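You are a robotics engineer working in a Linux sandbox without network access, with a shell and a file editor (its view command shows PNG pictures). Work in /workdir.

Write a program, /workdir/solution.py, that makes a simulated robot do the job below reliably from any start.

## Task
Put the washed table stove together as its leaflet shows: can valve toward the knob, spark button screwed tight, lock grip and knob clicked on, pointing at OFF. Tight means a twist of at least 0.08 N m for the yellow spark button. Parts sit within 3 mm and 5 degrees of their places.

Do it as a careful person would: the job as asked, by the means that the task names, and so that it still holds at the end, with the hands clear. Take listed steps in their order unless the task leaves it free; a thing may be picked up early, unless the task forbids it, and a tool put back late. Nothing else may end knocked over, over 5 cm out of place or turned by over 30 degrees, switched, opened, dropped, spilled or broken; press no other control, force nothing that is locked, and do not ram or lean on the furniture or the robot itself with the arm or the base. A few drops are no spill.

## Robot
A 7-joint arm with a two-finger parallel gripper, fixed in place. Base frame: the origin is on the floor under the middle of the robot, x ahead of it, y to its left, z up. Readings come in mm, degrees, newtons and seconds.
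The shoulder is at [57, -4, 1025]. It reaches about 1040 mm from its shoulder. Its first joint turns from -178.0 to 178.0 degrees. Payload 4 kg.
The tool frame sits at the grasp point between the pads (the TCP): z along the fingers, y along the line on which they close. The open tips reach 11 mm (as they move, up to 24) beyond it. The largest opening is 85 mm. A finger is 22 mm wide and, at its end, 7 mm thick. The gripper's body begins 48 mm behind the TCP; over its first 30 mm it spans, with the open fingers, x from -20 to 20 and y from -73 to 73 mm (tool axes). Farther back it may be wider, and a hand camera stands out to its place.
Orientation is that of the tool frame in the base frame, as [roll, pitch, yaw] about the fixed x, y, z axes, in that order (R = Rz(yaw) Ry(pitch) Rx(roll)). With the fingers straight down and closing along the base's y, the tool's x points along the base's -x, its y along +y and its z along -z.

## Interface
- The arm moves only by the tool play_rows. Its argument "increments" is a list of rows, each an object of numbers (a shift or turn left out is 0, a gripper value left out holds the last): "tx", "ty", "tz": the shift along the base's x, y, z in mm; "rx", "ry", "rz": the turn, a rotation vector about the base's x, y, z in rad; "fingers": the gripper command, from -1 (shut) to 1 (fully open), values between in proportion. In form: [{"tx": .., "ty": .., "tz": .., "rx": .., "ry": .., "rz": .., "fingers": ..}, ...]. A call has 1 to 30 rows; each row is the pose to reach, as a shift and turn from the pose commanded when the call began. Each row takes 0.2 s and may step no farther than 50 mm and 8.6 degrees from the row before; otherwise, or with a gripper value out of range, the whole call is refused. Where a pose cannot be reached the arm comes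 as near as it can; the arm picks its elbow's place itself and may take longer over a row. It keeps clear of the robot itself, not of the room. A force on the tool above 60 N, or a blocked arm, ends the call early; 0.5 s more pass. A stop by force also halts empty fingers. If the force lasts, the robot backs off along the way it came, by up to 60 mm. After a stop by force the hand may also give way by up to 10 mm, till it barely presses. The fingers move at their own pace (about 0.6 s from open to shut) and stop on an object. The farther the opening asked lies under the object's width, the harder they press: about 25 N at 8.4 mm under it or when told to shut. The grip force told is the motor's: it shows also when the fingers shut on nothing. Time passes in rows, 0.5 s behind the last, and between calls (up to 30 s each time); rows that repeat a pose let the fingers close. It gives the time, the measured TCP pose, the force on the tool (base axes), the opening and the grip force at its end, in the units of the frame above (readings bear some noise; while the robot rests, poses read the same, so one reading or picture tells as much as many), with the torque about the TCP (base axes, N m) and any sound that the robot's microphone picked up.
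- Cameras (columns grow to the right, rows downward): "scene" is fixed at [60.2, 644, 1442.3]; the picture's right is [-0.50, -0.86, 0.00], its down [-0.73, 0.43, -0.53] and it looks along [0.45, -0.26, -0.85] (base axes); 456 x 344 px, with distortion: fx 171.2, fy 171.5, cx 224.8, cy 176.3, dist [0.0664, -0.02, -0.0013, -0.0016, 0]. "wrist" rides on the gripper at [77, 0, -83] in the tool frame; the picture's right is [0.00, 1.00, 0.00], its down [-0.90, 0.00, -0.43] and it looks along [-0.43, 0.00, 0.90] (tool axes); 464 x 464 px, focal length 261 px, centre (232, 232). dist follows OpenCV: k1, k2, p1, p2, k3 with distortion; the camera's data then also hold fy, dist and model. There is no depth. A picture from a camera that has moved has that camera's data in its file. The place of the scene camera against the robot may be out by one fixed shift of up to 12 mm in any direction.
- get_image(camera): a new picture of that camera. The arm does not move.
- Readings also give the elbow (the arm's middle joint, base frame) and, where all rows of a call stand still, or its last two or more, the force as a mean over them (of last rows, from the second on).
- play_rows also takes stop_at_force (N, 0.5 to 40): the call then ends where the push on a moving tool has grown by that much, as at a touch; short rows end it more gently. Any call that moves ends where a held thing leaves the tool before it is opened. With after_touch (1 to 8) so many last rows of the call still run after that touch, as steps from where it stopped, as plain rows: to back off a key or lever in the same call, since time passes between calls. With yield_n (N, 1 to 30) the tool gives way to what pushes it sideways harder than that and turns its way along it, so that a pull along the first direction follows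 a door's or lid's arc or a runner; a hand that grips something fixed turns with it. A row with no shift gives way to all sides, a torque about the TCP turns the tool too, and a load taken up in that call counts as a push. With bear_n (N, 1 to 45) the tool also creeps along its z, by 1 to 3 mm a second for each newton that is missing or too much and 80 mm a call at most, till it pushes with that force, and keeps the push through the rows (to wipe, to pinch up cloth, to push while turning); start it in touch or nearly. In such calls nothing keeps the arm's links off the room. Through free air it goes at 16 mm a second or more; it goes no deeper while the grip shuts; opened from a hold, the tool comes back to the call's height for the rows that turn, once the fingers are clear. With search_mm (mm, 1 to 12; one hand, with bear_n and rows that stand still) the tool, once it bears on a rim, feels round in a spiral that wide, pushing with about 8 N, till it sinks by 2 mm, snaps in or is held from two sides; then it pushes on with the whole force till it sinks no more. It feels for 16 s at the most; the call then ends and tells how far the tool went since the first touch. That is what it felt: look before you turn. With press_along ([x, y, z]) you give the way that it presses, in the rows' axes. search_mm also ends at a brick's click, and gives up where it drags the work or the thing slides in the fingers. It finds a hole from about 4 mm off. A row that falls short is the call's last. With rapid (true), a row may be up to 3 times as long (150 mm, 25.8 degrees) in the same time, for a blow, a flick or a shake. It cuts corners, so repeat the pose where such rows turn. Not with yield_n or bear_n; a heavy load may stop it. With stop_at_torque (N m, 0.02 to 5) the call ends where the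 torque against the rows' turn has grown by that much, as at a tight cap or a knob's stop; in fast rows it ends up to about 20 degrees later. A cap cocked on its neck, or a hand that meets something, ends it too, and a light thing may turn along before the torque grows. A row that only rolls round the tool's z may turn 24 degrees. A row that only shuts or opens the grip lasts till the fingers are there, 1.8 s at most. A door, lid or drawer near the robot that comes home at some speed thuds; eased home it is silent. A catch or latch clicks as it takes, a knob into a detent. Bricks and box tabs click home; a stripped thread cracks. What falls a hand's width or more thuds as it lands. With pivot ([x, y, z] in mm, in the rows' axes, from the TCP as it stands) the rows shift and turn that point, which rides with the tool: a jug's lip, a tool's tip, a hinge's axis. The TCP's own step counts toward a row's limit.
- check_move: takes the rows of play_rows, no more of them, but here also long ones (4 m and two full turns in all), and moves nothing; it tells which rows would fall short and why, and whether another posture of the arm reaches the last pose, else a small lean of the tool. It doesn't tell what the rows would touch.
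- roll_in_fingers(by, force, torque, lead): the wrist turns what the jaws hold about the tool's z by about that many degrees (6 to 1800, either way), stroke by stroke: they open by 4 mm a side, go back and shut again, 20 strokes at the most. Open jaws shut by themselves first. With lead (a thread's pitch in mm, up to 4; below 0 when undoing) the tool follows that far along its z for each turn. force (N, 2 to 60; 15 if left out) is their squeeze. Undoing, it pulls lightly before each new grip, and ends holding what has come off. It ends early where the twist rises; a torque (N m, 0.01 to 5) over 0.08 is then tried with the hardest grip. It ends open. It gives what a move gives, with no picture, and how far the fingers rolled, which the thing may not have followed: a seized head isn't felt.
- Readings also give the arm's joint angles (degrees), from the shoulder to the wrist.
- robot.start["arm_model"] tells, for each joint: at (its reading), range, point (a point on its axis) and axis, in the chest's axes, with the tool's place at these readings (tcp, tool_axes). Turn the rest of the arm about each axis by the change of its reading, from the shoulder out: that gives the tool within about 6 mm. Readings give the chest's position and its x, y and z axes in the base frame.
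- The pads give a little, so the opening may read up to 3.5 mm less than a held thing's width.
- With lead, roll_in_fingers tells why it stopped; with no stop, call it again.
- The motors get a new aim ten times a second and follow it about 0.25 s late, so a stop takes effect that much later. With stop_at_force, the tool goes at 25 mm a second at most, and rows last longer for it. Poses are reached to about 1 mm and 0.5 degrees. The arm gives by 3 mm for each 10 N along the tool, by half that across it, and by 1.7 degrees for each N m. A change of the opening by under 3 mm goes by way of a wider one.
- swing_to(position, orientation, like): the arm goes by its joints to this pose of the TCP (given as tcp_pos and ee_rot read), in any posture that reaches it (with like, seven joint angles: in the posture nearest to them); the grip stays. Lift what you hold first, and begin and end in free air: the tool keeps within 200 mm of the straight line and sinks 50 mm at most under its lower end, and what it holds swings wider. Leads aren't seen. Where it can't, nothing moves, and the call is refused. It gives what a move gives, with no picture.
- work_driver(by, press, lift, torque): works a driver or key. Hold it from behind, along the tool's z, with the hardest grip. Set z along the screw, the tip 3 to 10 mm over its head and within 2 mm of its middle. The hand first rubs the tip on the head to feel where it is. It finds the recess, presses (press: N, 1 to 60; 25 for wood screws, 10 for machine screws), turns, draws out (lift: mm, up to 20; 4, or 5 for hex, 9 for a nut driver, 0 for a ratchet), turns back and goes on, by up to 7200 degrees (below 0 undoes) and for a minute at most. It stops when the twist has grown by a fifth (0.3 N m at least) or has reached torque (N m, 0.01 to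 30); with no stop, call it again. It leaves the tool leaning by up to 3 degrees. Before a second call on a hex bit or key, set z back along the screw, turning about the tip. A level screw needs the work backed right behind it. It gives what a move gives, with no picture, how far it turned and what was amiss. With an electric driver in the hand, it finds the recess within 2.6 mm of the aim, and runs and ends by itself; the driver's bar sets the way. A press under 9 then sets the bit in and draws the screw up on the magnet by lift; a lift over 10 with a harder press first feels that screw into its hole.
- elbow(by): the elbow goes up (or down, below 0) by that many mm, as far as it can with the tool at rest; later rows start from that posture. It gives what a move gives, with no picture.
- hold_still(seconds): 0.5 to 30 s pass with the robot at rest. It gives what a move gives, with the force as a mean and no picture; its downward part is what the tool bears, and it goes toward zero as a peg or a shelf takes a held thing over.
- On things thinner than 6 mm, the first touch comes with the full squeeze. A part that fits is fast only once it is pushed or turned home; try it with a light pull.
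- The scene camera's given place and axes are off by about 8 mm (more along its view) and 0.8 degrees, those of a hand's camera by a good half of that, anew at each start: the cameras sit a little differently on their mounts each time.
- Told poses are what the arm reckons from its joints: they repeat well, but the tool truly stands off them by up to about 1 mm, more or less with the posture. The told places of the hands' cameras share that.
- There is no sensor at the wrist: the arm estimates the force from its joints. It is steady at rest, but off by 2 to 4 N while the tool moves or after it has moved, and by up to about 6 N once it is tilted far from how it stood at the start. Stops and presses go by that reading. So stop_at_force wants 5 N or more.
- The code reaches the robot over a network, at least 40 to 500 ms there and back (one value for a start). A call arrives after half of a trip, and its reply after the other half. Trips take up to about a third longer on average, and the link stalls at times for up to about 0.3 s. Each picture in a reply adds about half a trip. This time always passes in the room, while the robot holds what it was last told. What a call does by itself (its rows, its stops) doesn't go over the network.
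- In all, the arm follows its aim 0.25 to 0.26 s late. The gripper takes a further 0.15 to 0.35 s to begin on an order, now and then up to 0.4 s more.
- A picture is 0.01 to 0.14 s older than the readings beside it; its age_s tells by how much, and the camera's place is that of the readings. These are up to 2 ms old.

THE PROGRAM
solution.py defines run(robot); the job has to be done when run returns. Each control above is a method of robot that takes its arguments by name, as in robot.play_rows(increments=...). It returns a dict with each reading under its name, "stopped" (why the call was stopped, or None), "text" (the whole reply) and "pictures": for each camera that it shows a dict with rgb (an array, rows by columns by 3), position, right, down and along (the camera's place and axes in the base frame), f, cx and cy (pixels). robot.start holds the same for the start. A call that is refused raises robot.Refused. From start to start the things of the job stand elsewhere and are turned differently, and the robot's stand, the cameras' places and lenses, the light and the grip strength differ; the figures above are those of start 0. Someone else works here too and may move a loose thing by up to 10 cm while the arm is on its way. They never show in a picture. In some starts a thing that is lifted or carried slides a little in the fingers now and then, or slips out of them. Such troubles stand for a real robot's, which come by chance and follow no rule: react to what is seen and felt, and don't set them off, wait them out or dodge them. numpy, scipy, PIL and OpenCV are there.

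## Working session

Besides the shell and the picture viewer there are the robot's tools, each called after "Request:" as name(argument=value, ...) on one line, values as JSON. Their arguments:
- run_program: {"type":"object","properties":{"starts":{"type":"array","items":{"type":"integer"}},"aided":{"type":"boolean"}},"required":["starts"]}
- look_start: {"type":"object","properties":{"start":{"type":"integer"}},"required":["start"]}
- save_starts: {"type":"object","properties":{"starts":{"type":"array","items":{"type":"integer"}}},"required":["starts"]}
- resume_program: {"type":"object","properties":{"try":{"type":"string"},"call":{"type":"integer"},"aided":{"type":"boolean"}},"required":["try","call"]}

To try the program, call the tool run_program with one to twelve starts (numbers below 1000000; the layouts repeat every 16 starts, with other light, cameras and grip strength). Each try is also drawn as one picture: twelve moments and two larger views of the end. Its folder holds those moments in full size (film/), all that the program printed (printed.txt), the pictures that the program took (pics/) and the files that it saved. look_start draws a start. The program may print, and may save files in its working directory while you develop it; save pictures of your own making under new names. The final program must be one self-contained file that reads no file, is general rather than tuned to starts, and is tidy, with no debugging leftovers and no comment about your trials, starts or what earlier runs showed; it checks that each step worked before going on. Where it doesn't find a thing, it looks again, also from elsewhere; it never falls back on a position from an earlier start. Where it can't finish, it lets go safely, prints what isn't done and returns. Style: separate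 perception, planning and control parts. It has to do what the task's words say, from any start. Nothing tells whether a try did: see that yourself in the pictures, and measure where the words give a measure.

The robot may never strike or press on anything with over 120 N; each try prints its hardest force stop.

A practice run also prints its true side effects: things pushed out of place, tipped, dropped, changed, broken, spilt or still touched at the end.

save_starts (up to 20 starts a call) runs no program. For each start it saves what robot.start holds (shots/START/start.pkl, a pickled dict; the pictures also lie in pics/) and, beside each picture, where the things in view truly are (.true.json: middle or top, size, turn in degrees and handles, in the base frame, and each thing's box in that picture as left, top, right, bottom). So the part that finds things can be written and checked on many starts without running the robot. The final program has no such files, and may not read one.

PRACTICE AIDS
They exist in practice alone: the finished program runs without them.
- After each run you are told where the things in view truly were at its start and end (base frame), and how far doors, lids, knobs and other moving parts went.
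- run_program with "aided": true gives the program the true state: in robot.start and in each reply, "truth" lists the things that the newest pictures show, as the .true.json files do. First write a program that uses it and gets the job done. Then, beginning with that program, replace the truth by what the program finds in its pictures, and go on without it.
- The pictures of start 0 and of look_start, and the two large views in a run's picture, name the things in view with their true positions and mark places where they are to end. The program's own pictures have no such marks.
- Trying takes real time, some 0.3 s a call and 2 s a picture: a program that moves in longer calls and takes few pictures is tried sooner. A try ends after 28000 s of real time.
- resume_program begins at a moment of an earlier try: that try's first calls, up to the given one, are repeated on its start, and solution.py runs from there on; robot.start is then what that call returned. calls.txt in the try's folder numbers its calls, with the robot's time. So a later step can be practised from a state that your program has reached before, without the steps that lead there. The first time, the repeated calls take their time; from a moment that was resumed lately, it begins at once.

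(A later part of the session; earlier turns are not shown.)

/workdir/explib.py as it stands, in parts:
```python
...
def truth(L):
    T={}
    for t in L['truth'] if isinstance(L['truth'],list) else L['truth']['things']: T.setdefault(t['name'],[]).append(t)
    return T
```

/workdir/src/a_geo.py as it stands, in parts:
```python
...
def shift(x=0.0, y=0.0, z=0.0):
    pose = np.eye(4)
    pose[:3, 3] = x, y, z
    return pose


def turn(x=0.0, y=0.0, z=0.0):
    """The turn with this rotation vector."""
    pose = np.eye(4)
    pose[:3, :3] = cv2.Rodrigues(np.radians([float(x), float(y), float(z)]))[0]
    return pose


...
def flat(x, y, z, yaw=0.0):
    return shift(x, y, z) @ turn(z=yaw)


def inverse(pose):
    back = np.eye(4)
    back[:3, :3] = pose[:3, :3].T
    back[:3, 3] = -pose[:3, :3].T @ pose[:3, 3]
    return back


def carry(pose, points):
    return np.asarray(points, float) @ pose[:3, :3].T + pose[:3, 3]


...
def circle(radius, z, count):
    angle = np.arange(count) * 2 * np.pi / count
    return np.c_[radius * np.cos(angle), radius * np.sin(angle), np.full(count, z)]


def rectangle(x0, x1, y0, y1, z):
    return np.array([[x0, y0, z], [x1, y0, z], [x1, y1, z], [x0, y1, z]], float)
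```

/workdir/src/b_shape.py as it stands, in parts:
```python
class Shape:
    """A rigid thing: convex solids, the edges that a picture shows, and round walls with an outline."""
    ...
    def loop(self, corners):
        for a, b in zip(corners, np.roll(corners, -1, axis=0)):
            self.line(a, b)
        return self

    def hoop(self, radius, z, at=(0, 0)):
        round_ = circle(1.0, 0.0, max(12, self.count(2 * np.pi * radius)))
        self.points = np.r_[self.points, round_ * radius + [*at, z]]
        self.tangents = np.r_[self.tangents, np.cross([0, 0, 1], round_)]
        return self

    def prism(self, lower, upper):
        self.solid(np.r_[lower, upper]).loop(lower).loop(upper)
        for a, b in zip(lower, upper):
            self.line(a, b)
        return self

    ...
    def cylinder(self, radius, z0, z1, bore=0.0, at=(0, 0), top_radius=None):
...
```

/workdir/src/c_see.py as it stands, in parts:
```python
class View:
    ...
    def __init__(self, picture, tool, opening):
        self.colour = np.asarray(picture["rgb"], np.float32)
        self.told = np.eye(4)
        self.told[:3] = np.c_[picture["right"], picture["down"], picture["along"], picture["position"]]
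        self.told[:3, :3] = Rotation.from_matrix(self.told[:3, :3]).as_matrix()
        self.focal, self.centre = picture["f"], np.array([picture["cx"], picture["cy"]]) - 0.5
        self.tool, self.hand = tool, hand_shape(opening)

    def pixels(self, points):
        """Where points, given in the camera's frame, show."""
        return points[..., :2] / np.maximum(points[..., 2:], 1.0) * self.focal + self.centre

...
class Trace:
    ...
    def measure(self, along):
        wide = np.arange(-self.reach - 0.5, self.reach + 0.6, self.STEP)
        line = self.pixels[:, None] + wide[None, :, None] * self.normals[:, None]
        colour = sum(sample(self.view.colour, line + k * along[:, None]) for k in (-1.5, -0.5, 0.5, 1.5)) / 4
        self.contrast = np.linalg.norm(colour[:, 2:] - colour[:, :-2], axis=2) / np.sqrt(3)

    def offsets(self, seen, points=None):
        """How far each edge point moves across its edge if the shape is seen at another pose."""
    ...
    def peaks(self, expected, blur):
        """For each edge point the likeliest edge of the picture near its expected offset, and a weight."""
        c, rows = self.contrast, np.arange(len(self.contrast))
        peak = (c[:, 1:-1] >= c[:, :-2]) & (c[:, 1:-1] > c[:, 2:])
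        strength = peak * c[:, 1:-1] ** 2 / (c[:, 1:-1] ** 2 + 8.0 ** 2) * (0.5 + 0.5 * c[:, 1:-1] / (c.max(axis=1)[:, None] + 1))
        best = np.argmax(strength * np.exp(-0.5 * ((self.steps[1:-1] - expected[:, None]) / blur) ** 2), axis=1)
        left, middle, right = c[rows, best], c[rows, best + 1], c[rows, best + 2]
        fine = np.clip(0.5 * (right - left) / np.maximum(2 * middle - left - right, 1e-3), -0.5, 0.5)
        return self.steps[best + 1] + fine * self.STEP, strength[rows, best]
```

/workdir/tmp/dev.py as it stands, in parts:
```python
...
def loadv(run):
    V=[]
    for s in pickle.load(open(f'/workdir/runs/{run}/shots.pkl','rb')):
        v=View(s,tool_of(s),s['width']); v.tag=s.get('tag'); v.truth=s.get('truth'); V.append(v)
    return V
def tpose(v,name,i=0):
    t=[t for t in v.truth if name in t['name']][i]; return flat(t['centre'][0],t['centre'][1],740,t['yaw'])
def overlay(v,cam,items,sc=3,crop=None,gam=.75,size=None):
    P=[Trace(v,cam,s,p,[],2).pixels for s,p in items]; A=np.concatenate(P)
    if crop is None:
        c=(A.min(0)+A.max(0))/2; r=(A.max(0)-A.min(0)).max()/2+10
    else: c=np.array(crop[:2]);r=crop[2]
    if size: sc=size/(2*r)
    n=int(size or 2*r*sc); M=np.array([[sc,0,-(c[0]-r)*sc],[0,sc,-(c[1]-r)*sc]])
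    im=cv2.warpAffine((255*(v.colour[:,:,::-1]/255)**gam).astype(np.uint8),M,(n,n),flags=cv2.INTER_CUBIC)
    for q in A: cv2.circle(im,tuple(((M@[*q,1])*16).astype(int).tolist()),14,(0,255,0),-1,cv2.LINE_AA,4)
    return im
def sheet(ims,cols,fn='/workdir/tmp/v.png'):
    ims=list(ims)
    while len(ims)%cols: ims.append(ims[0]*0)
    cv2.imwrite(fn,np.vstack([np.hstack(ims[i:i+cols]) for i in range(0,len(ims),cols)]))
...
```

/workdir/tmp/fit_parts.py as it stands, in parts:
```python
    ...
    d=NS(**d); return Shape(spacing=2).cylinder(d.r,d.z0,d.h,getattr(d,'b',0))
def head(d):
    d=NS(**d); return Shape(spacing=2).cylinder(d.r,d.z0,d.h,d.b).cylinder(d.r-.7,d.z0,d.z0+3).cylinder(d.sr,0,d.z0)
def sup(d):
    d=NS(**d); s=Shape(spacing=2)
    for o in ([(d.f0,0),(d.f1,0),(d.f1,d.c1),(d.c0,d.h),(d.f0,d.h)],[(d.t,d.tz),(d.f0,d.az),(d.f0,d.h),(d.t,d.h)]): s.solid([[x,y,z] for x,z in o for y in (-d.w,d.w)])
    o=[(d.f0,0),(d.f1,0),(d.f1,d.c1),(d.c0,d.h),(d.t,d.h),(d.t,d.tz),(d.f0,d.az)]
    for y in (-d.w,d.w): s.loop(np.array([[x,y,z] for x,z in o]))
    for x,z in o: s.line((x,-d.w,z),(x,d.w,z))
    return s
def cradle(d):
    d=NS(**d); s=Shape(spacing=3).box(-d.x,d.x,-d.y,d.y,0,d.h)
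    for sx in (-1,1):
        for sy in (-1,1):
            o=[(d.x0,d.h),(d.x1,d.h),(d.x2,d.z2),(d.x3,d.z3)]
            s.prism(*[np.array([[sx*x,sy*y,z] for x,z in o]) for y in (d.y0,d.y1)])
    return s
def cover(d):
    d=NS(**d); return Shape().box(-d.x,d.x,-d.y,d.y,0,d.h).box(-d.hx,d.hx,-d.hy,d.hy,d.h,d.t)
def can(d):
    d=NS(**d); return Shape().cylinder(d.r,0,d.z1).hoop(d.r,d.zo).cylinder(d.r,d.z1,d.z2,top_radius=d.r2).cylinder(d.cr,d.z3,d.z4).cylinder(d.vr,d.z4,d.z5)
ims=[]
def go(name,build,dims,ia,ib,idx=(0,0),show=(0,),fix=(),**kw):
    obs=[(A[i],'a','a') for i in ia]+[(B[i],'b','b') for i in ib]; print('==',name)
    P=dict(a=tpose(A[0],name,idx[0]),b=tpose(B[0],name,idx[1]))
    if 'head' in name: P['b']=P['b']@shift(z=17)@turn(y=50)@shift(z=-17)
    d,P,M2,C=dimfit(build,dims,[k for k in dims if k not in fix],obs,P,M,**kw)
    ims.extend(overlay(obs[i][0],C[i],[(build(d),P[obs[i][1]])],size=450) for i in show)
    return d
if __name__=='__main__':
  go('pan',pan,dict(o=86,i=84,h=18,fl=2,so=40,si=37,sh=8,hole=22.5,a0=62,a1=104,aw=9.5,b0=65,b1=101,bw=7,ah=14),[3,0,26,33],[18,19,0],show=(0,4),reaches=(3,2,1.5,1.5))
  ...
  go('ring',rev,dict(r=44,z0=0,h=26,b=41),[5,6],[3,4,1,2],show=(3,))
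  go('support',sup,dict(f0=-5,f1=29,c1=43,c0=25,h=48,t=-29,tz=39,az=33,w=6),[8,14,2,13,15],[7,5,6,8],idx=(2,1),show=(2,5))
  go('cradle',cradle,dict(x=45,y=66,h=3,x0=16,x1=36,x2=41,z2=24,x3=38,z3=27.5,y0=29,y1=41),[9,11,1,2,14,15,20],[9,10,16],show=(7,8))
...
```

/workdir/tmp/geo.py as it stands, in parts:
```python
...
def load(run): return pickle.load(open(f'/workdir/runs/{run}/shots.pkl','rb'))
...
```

View /workdir/tmp/v.png

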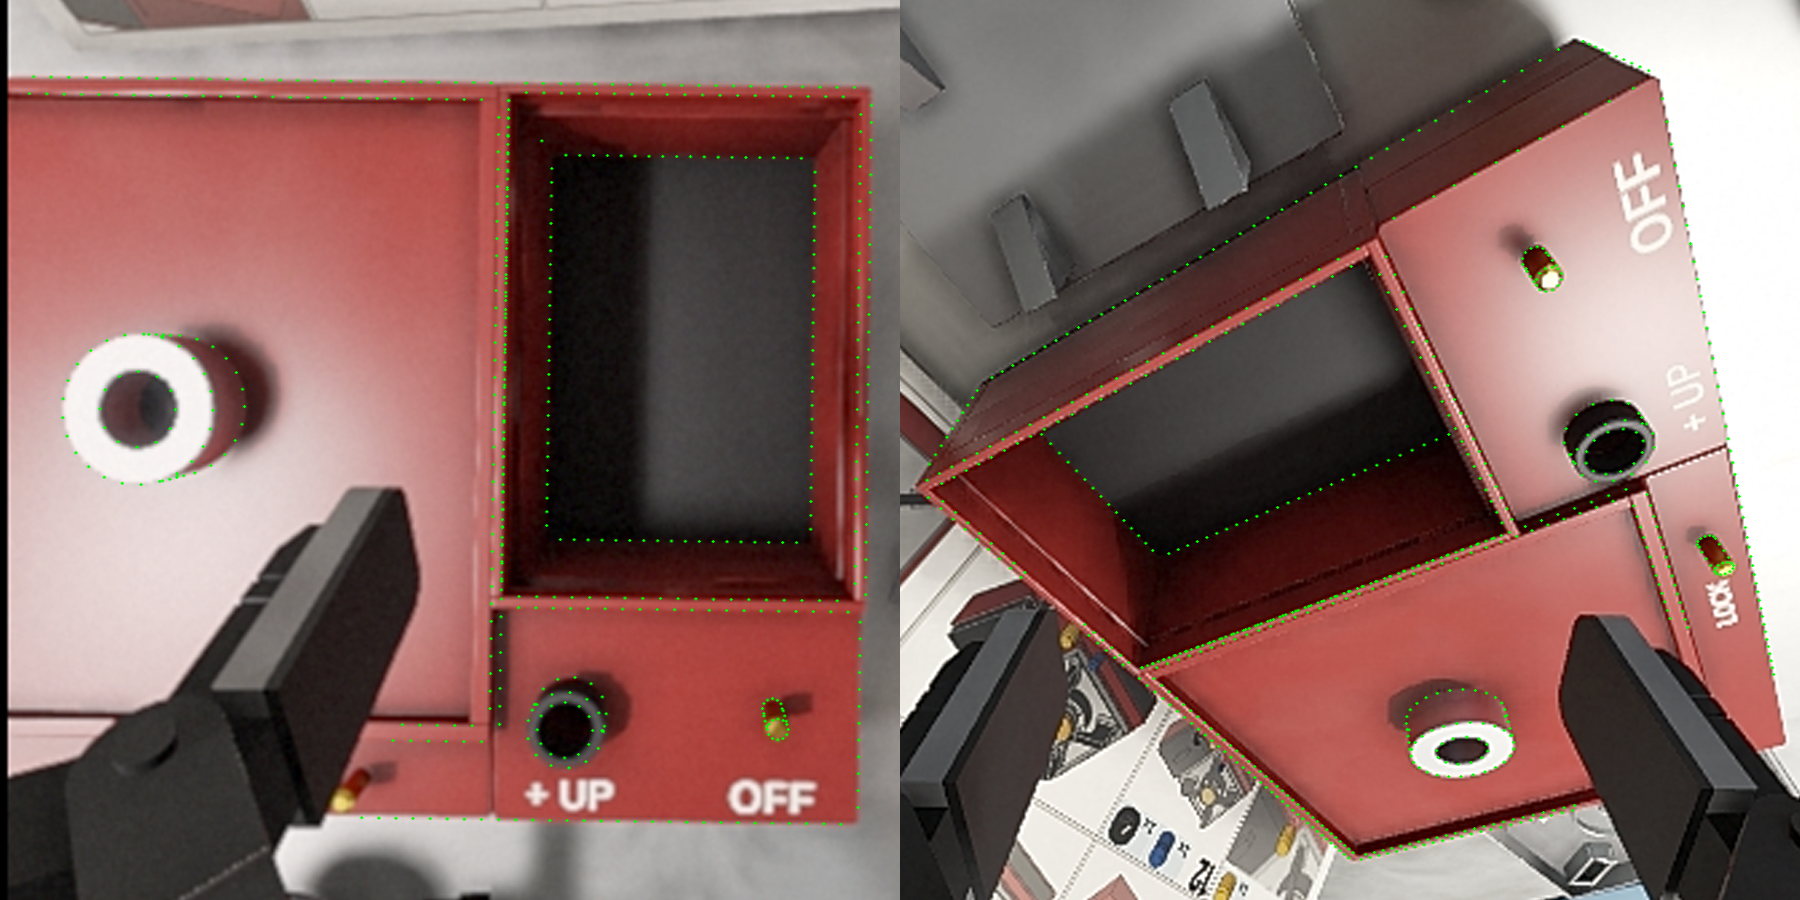

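```bash
cd /workdir/tmp; sed -i "s/\[8,14,2,13,15\],\[7,5,6,8\],idx=(2,1),show=(2,5)/[8,14,2,13,15],[7,12,5,6,8],idx=(2,1),show=(2,6)/" fit_parts.py
sed -i 's/^    if crop is None:/    if not len(A): A=np.array([[0.,0],[463,463]])\n    if crop is None:/' dev.py
python3 fit_parts.py | tail -16
echo LINEAR; cp ../src/c_see.py c_see.bak; sed -i 's/self.colour = np.asarray(picture\["rgb"\], np.float32)/self.colour = 255*(np.asarray(picture["rgb"], np.float32)\/255)**2/' ../src/c_see.py; cp v.png v0.png; cp stove2.pkl s2.bak; python3 fit_parts.py | grep -v '^[abc] '; cp c_see.bak ../src/c_see.py; cp s2.bak stove2.pkl
```

```text
b [411.98 386.32 740.57] [-0.   -0.02 33.15]
== cradle
rms 0.19399067237208212 n 4643 inl 0.8072367004092181
x=45.49(0.04) y=66.34(0.05) h=0.12(0.05) x0=13.18(0.11) x1=39.70(0.08) x2=40.03(0.06) z2=25.43(0.16) x3=40.10(0.07) z3=25.34(0.11) y0=26.33(0.04) y1=38.10(0.05)
a [484.98 320.92 740.56] [ -0.05  -0.   -63.29]
b [626.4  463.55 741.1 ] [  0.01  -0.01 -49.31]
== cover
rms 0.1410299199706609 n 1984 inl 0.8346774193548387
x=48.13(0.05) y=69.48(0.07) h=27.84(0.11) hx=6.07(0.09) hy=24.49(0.15) t=42.07(0.20)
a [676.88 277.11 739.8 ] [ 0.02 -0.03 62.02]
b [773.57 380.3  740.85] [-0.05  0.01 91.88]
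== can
rms 0.3302448004056976 n 1914 inl 0.4785788923719958
r=31.49(0.10) z1=100.97(0.31) zo=22.33(0.43) z2=118.39(0.41) r2=15.65(0.59) cr=18.35(0.15) z3=118.44(0.35) z4=120.31(0.31) vr=6.16(0.25) z5=129.84(0.36)
a [483.32 318.03 739.86] [  0.01  -0.01 -63.  ]
b [619.16 464.89 740.16] [ -0.01   0.   -49.  ]
LINEAR
rms 0.22511147872220394 n 14070 inl 0.781592039800995
zb=6.44(0.10) zd=58.87(0.14) zr=63.83(0.05) zr2=63.98(0.05) zfl=9.51(0.19) dx0=-144.86(0.06) dx1=40.32(0.06) dy0=-79.47(0.04) dy1=105.21(0.07) ix0=-140.37(0.06) ix1=35.09(0.05) iy0=-75.22(0.05) iy1=100.35(0.07) bx0=40.71(0.07) bx1=145.00(0.06) by0=-41.98(0.05) by1=105.05(0.08) jx0=42.85(0.05) jx1=142.09(0.06) jy0=-39.16(0.05) jy1=102.41(0.09) kx0=45.78(0.50) kx1=139.30(0.12) ky0=-35.19(0.38) ky1=99.52(0.35) sr=19.93(0.03) sb=10.37(0.05) sz=73.64(0.07) sx=-52.63(0.06) sy=12.80(0.06) tr=10.50(0.04) tb=8.07(0.07) tz=67.78(0.09) tx=61.93(0.07) ty=-74.16(0.05) kr=2.85(0.04) kz=70.02(0.10) kx=120.19(0.08) ky=-72.00(0.07) lr=2.85(0.04) lz=69.93(0.08) lx=2.02(0.07) ly=-93.17(0.05)
mount a [-2.47  1.17  4.63] [ 0.02 -0.07 -0.14]
mount b [-5.92  2.29 -0.63] [ 0.13  0.41 -0.76]
== pan
rms 0.21082433840065506 n 4417 inl 0.8191079918496718
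o=84.26(0.08) i=84.22(0.08) h=17.54(0.06) fl=4.51(0.08) so=38.35(0.05) si=38.31(0.06) sh=9.45(0.07) hole=21.97(0.07) a0=60.10(0.09) a1=102.00(0.20) aw=8.23(0.04) b0=63.40(0.18) b1=98.68(0.11) bw=8.22(0.05) ah=15.68(0.06)
== head
rms 0.27445675934807123 n 1776 inl 0.5816441441441441
r=26.56(0.05) z0=18.95(0.22) h=33.23(0.22) b=20.57(0.05) sr=8.38(0.13)
== cap
rms 0.25755176652960937 n 832 inl 0.7331730769230769
r=25.57(0.04) z0=5.88(0.31) h=13.76(0.30)
== ring
rms 0.23333685287404474 n 1866 inl 0.7465166130760986
r=43.87(0.05) z0=0.59(0.30) h=26.14(0.28) b=41.60(0.06)
== support
rms 0.17853340644284668 n 1203 inl 0.802161263507897
f0=-4.57(1.23) f1=28.98(1.23) c1=40.08(0.29) c0=23.30(1.23) h=47.59(0.13) t=-28.61(1.23) tz=38.12(0.16) az=33.92(0.19) w=5.63(0.04)
== cradle
rms 0.17861234931779216 n 4644 inl 0.7919896640826873
x=45.52(0.04) y=66.46(0.05) h=0.11(0.06) x0=13.37(0.13) x1=39.64(0.11) x2=39.98(0.07) z2=25.64(0.16) x3=40.11(0.07) z3=25.49(0.11) y0=26.36(0.05) y1=38.11(0.05)
== cover
rms 0.0991728849505164 n 1996 inl 0.8226452905811623
x=48.38(0.05) y=69.67(0.08) h=28.38(0.14) hx=6.59(0.22) hy=24.30(0.23) t=44.22(0.35)
== can
rms 0.3180784316199188 n 2078 inl 0.4504331087584216
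r=31.65(0.12) z1=99.99(0.34) zo=21.53(0.54) z2=118.30(0.35) r2=16.37(0.31) cr=18.56(0.20) z3=119.73(0.33) z4=119.54(0.33) vr=4.92(0.25) z5=131.18(0.39)
```

View /workdir/tmp/v0.png

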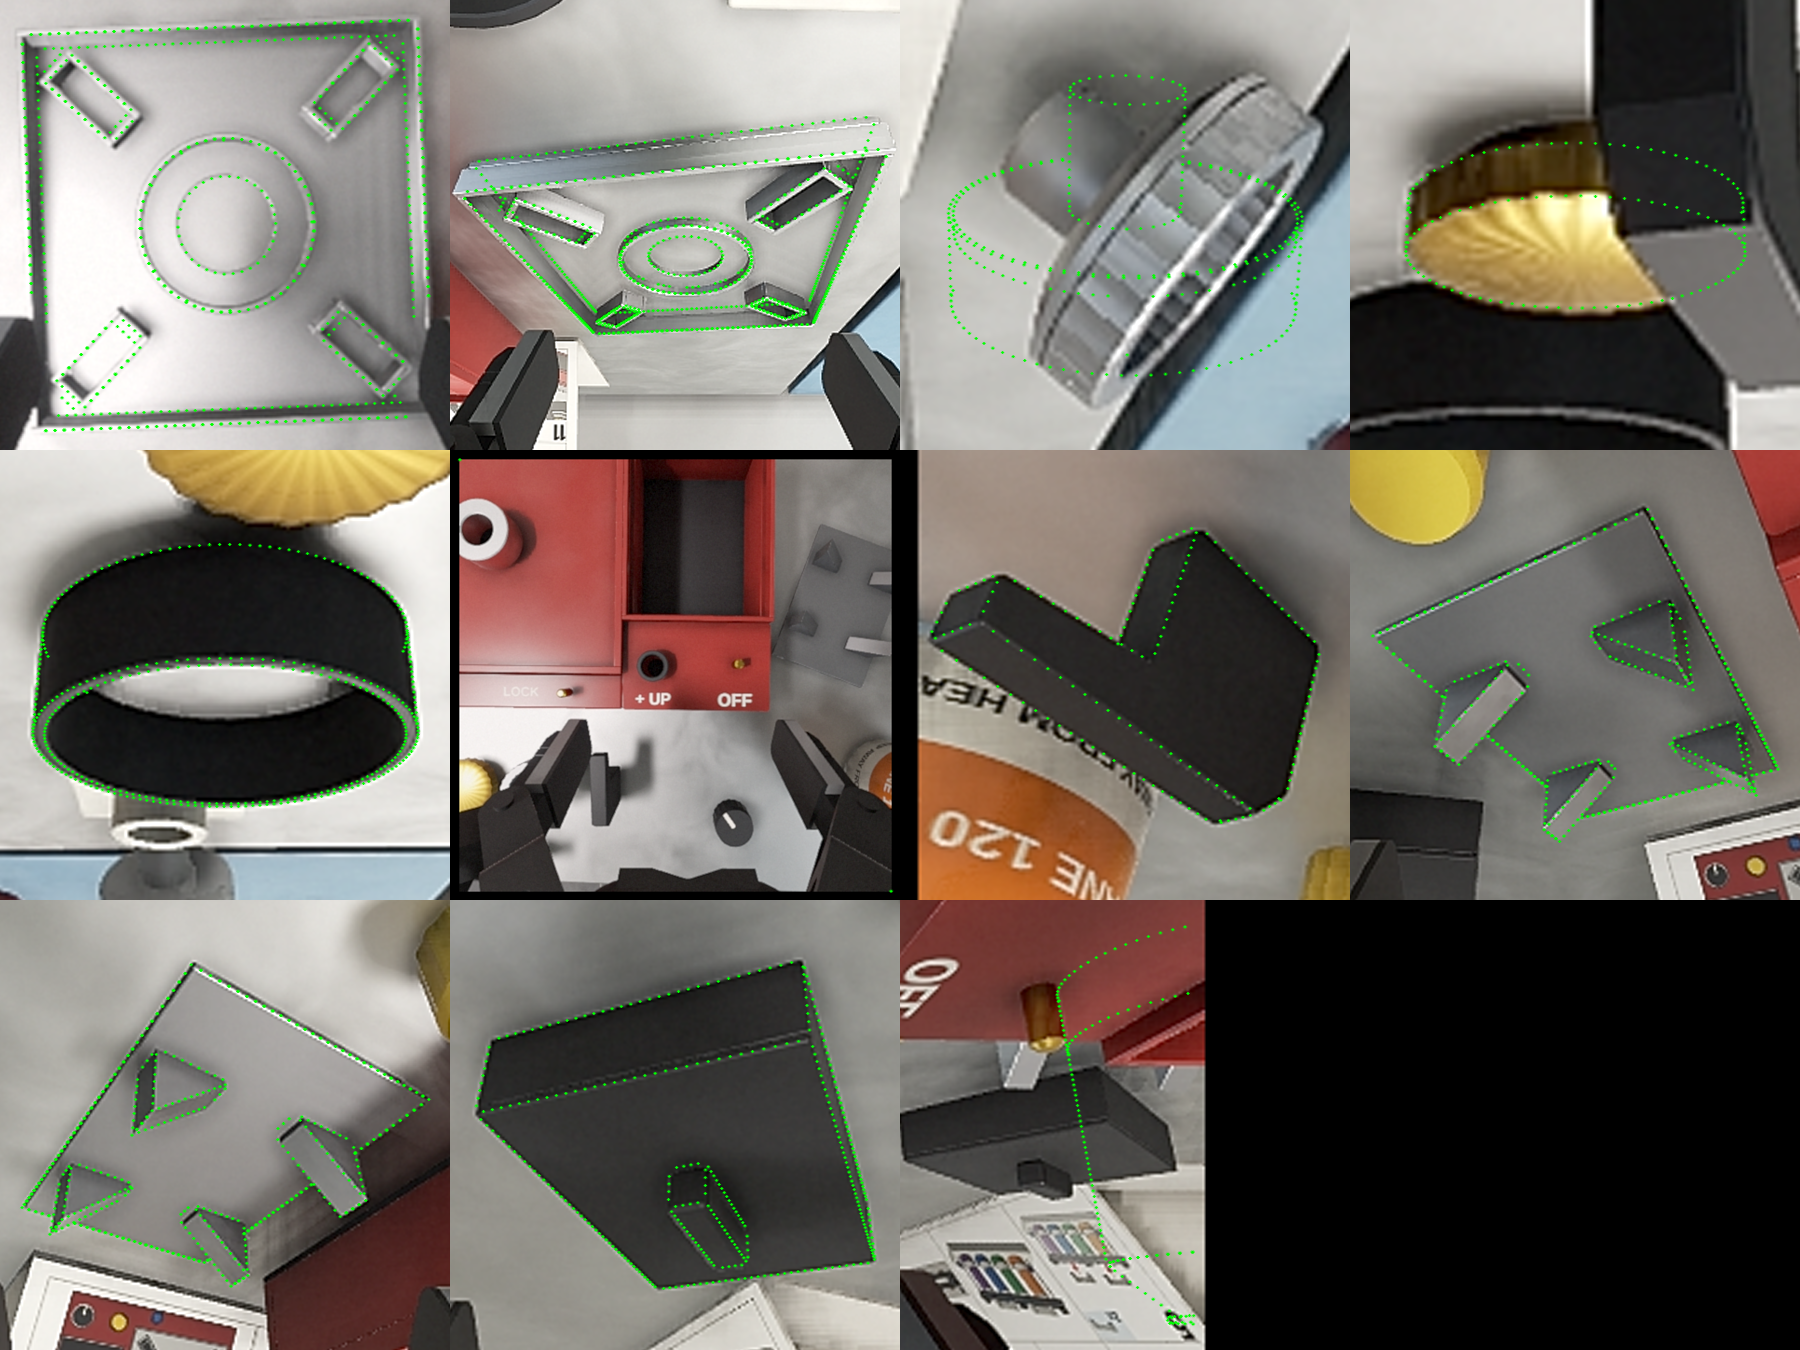

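```bash
cd /workdir/tmp; cat >> dev.py <<'E'
def rect(v,cam,plane,r,size=450,grid=10,gam=.75):
    g=(np.arange(size)+.5)/size*2*r-r; X,Y=np.meshgrid(g,-g)
    px=v.pixels(carry(inverse(cam)@plane,np.stack([X,Y,X*0],-1))).astype(np.float32)
    im=cv2.remap((255*(v.colour[:,:,::-1]/255)**gam).astype(np.uint8),px[...,0],px[...,1],cv2.INTER_CUBIC)
    for a in np.arange(-(r//grid)*grid,r,grid):
        for b in np.arange(-(r//grid)*grid,r,grid):
            cv2.circle(im,(int((a+r)/2/r*size),int((r-b)/2/r*size)),3 if a==0 and b==0 else 1,(0,0,255),-1)
    return im
def side(cam,p):
    d=p-cam[:3,3]; return shift(*p)@turn(z=np.degrees(np.arctan2(d[1],d[0]))-90)@turn(x=90)
E
cat > r1.py <<'E'
from dev import *
d,P,M=pickle.load(open('stove2.pkl','rb'))
A=loadv('004_start8');B=loadv('005_start0')
ca=lambda i:(A[i],A[i].told@M['a']); cb=lambda i:(B[i],B[i].told@M['b'])
pa=flat(134.95,693,739.2,-40.57); pb=flat(259.26,789.21,739.76,-38.73)
ims=[rect(*ca(3),pa@turn(z=45+90*k)@shift(80,0,15.6),35,grid=5) for k in (0,2)]+[rect(*cb(18),pb@turn(z=45+90*k)@shift(80,0,15.6),35,grid=5) for k in (2,3)]
def sd(c,name,z,r,g=5): return rect(*c,side(c[1],tpose(c[0],name)[:3,3]+[0,0,z]),r,grid=g)
ims+=[sd(cb(8),'gas can',70,75,10),sd(cb(0),'head',20,40),sd(cb(6),'knob',10,25),sd(cb(7),'batt',25,35),sd(cb(6),'lock',10,25),sd(cb(12),'spark',10,25)]
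st=flat(112,706,740,-49)
ims+=[rect(*cb(2),st@shift(z=20),40,grid=5),rect(*cb(0),side(cb(0)[1],st[:3,3]+[0,0,10]),40,grid=5)]
sheet(ims,4)
print([t for t in B[0].truth if t['name'] in('drying stand','stove leaflet')])
for v in A+B:
    for t in v.truth[16:]: 
        if t['name'] not in globals().setdefault('seen',{}): seen[t['name']]=1; print(t['name'],t['centre'],t['size'],t['yaw'],t['foot_top_z'])
E
python3 r1.py
```

```text
[{'name': 'drying stand', 'centre': [112.0, 706.0, 750.0], 'size': [60.0, 60.0, 20.0], 'yaw': -49.0, 'tilt': 0, 'foot_top_z': [740.0, 760.0]}]
```

View /workdir/tmp/v.png

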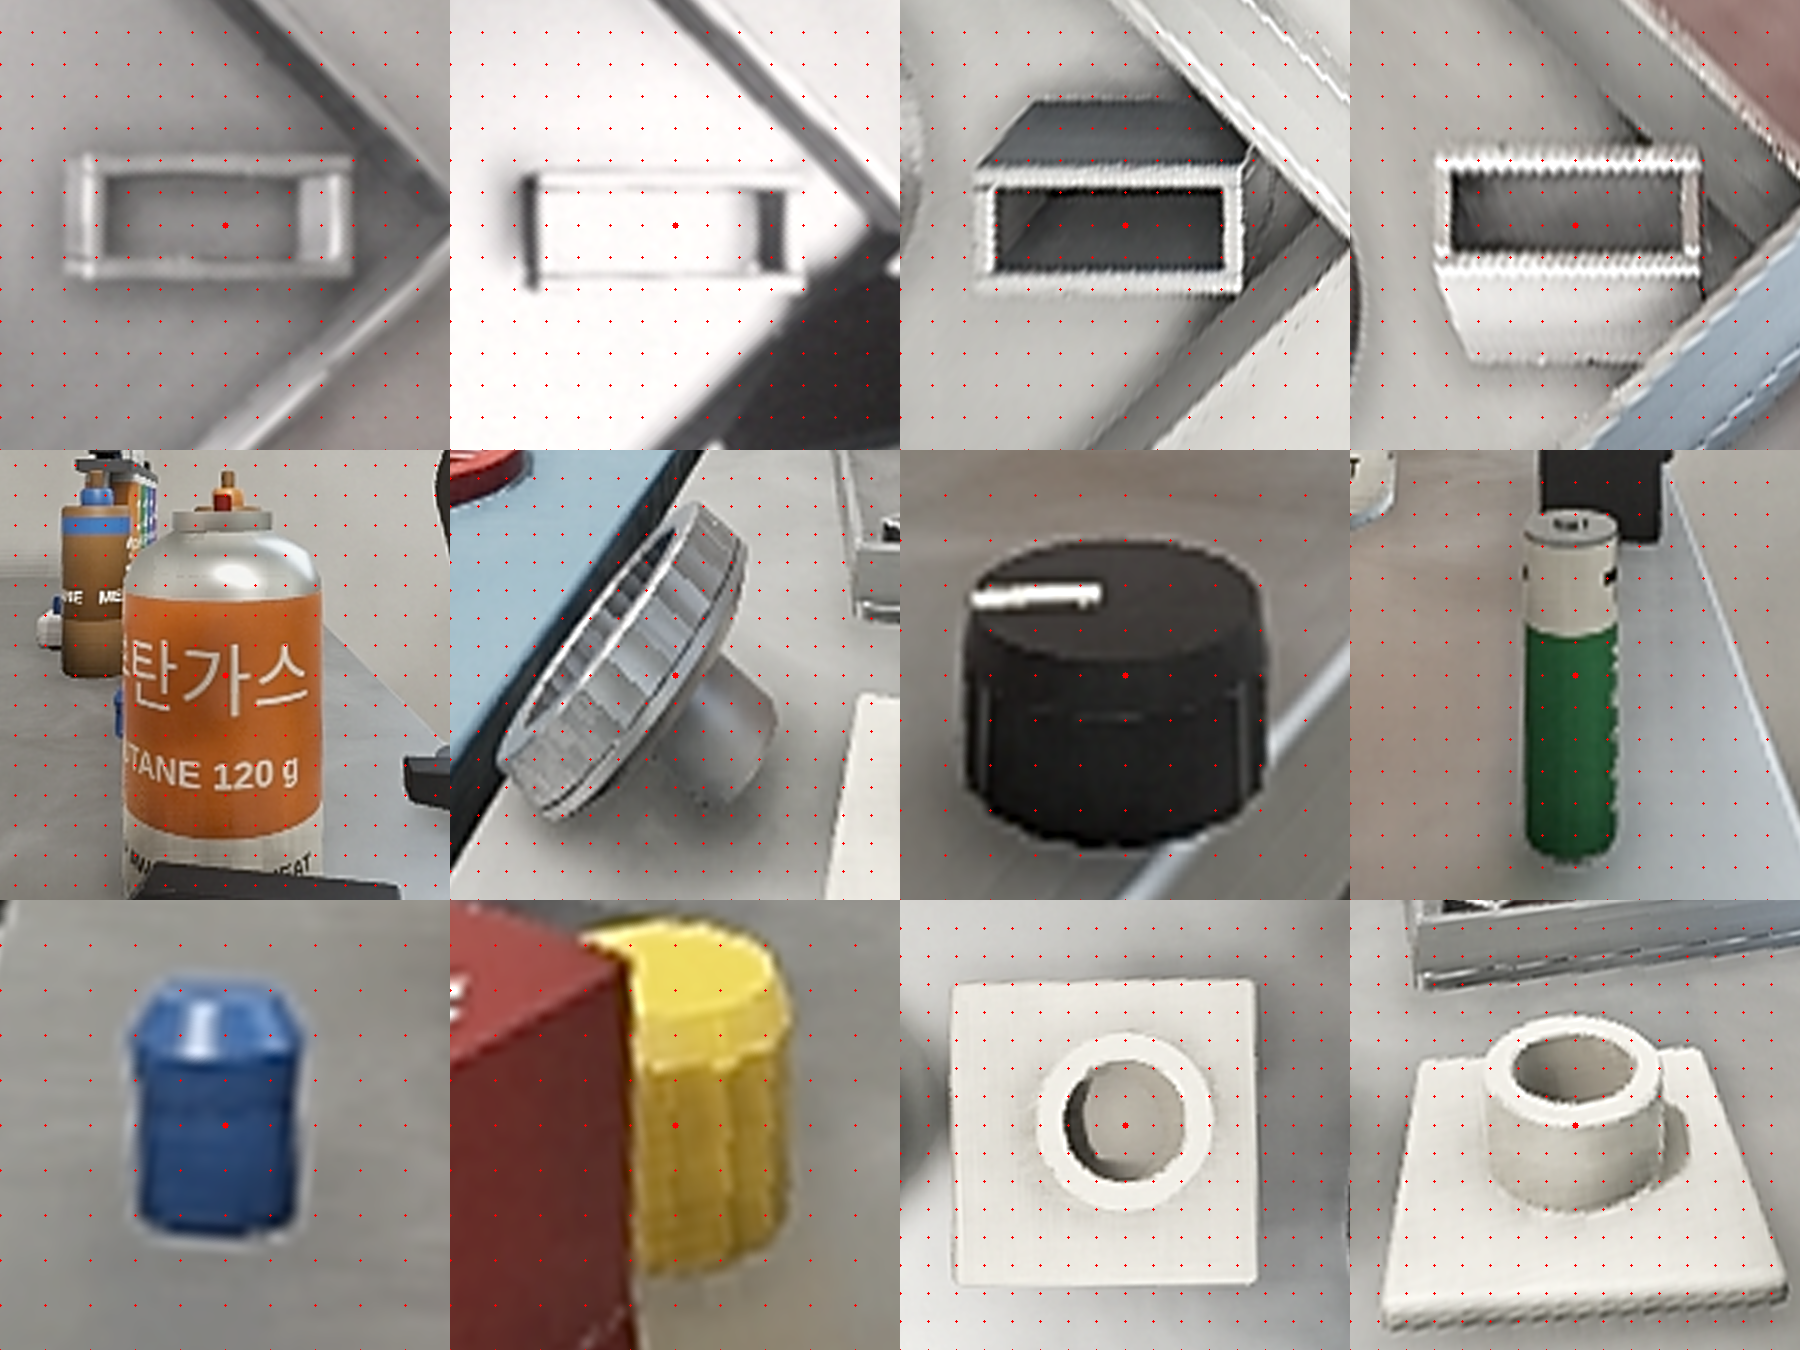

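```bash
cd /workdir/tmp; python3 - <<'E'
s=open('../src/c_see.py').read()
s=s.replace("""        self.contrast = np.linalg.norm(colour[:, 2:] - colour[:, :-2], axis=2) / np.sqrt(3)
""","""        self.contrast = np.linalg.norm(colour[:, 2:] - colour[:, :-2], axis=2) / np.sqrt(3)
        self.slope = np.linalg.norm(colour[:, 2:] ** 2 - colour[:, :-2] ** 2, axis=2)
""")
s=s.replace("""        left, middle, right = c[rows, best], c[rows, best + 1], c[rows, best + 2]
        fine = np.clip(0.5 * (right - left) / np.maximum(2 * middle - left - right, 1e-3), -0.5, 0.5)
""","""        left, middle, right = (self.slope[rows, best + k] for k in range(3))
        fine = np.clip(0.5 * (right - left) / np.maximum(2 * middle - left - right, 1e-3), -1.0, 1.0)
""")
open('../src/c_see.py','w').write(s)
s=open('fit_parts.py').read()
s=s[:s.index("if __name__")].replace("turn(y=50)","turn(x=50)")
s+='''
def head(d):
    d=NS(**d); return Shape(spacing=2).cylinder(d.r,d.z1,d.h,d.b).cylinder(d.r0,d.z0,d.z1).cylinder(d.sr,0,d.z0)
def can(d):
    d=NS(**d); return Shape().cylinder(d.r,0,d.z1).hoop(d.r,d.zo).cylinder(d.r,d.z1,d.z1+6).cylinder(d.cr,d.z3,d.z4).cylinder(d.vr,d.z4,d.z5)
def cham(d):
    d=NS(**d); return Shape(spacing=1.5).cylinder(d.r,0,d.z).cylinder(d.r,d.z,d.h,top_radius=d.rt)
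def cradle(d):
    d=NS(**d); s=Shape(spacing=3).box(-d.x,d.x,-d.y,d.y,0,d.h,False).loop(rectangle(-d.x,d.x,-d.y,d.y,d.h))
    for sx in (-1,1):
        for sy in (-1,1):
            o=[(d.x0,d.h),(d.x1,d.h),(d.x2,d.z2),(d.x0,d.z3)]
            s.prism(*[np.array([[sx*x,sy*y,z] for x,z in o]) for y in (d.y0,d.y1)])
    return s
go('pan',pan,dict(o=86,i=84,h=18,fl=3,so=40,si=37.5,sh=9,hole=22,a0=58,a1=99.5,aw=9.5,b0=60.5,b1=97,bw=7,ah=15),[3,0,26,33],[18,19,0],show=(4,),reaches=(1.2,1.2,1.2,1.2),dsig=.5)
go('head',head,dict(r=27,z0=18,z1=23,r0=26,h=34,b=20,sr=9),[4,5,7,0],[0,1,2],show=(4,),psig=(3,3,1,1,1,3),reaches=(4,2,1.5,1.5))
go('cradle',cradle,dict(x=45,y=66,h=2,x0=14,x1=40,x2=40,z2=27,z3=4,y0=26,y1=38),[9,11,1,2,14,15,20],[9,10,16],show=(8,),reaches=(2,1.5,1.5),psig=(3,3,.1,.01,.01,2))
go('gas can',can,dict(r=32.5,z1=100,zo=25,cr=16.5,z3=118,z4=123,vr=2.5,z5=130),[14,13,15,11],[8,7],show=(4,),reaches=(3,2,1.5))
go('knob',cham,dict(r=17,z=15,h=18.5,rt=16),[8,2,14,1],[6],show=(4,),reaches=(3,2,1.5))
go('lock',cham,dict(r=9.5,z=21,h=25,rt=7),[11,12,15],[6,11],show=(3,),reaches=(3,2,1.5))
go('spark',cham,dict(r=14,z=24,h=27,rt=12),[13,14,15],[9,10],show=(3,),reaches=(3,2,1.5))
go('batt',rev,dict(r=7,z0=0,h=49),[9,11,12,14],[5,7],show=(5,),reaches=(3,2,1.5))
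sheet(ims,4)
'''
open('fit_parts.py','w').write(s)
E
python3 fit_parts.py | grep -v '^[ac] ' | grep -v rms
```

```text
zb=6.15(0.09) zd=58.72(0.12) zr=63.81(0.05) zr2=63.94(0.05) zfl=9.43(0.15) dx0=-144.97(0.06) dx1=40.29(0.06) dy0=-79.46(0.04) dy1=105.20(0.07) ix0=-140.48(0.06) ix1=35.04(0.05) iy0=-75.23(0.05) iy1=100.36(0.07) bx0=40.67(0.07) bx1=144.90(0.05) by0=-41.92(0.05) by1=105.14(0.08) jx0=42.71(0.05) jx1=142.00(0.06) jy0=-39.16(0.05) jy1=102.43(0.08) kx0=45.61(0.11) kx1=139.25(0.09) ky0=-36.25(0.18) ky1=99.65(0.13) sr=19.87(0.03) sb=10.46(0.05) sz=73.59(0.07) sx=-52.66(0.06) sy=12.78(0.06) tr=10.51(0.04) tb=7.89(0.05) tz=67.75(0.07) tx=61.88(0.06) ty=-74.16(0.05) kr=2.87(0.04) kz=70.03(0.10) kx=120.15(0.07) ky=-71.96(0.06) lr=2.89(0.03) lz=69.95(0.08) lx=2.00(0.06) ly=-93.15(0.05)
b [446.01 594.93 739.99] [  0.     0.01 -47.51]
mount a [-2.45  1.35  4.65] [ 0.01 -0.08 -0.16]
mount b [-6.08  2.42 -0.62] [ 0.14  0.43 -0.77]
== pan
o=85.75(0.08) i=83.31(0.08) h=17.76(0.07) fl=3.62(0.09) so=39.22(0.05) si=37.48(0.07) sh=9.14(0.09) hole=22.14(0.07) a0=58.34(0.13) a1=99.07(0.12) aw=8.26(0.05) b0=60.29(0.11) b1=97.35(0.14) bw=8.21(0.05) ah=14.88(0.07)
b [260.3  789.5  740.19] [ -0.01   0.01 -38.6 ]
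== head
r=26.75(0.05) z0=22.32(0.28) z1=22.35(0.28) r0=26.76(0.05) h=33.45(0.27) b=20.69(0.04) sr=9.92(0.08)
b [ 62.   757.86 746.42] [46.41 24.69 52.21]
== cradle
x=45.35(0.05) y=66.45(0.06) h=2.04(0.23) x0=15.52(0.05) x1=39.71(0.08) x2=39.91(0.06) z2=27.24(0.23) z3=6.10(0.24) y0=26.13(0.04) y1=37.86(0.05)
b [625.66 462.72 740.08] [  0.    -0.   -49.29]
== gas can
r=32.69(0.04) z1=98.39(0.19) zo=21.75(0.30) cr=16.50(0.04) z3=117.54(0.21) z4=123.63(0.20) vr=2.83(0.06) z5=129.26(0.23)
b [475.24 329.84 740.42] [  -0.02    0.02 -149.01]
== knobTraceback (most recent call last):
  File "/workdir/tmp/fit_parts.py", line 64, in <module>
    go('knob',cham,dict(r=17,z=15,h=18.5,rt=16),[8,2,14,1],[6],show=(4,),reaches=(3,2,1.5))
    ~~^^^^^^^^^^^^^^^^^^^^^^^^^^^^^^^^^^^^^^^^^^^^^^^^^^^^^^^^^^^^^^^^^^^^^^^^^^^^^^^^^^^^^
  File "/workdir/tmp/fit_parts.py", line 43, in go
    d,P,M2,C=dimfit(build,dims,[k for k in dims if k not in fix],obs,P,M,**kw)
             ~~~~~~^^^^^^^^^^^^^^^^^^^^^^^^^^^^^^^^^^^^^^^^^^^^^^^^^^^^^^^^^^^
  File "/workdir/tmp/dev.py", line 57, in dimfit
    e=J@dx; pw=[t.peaks(a,r/2) for t,a in zip(T,np.split(e,sp))]; y=np.concatenate([a for a,b in pw]); w=np.concatenate([b for a,b in pw])
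                ~~~~~~~^^^^^^^
  File "<string>", line 72, in peaks
  File "<string>", line 72, in <genexpr>
AttributeError: 'Trace' object has no attribute 'slope'
```

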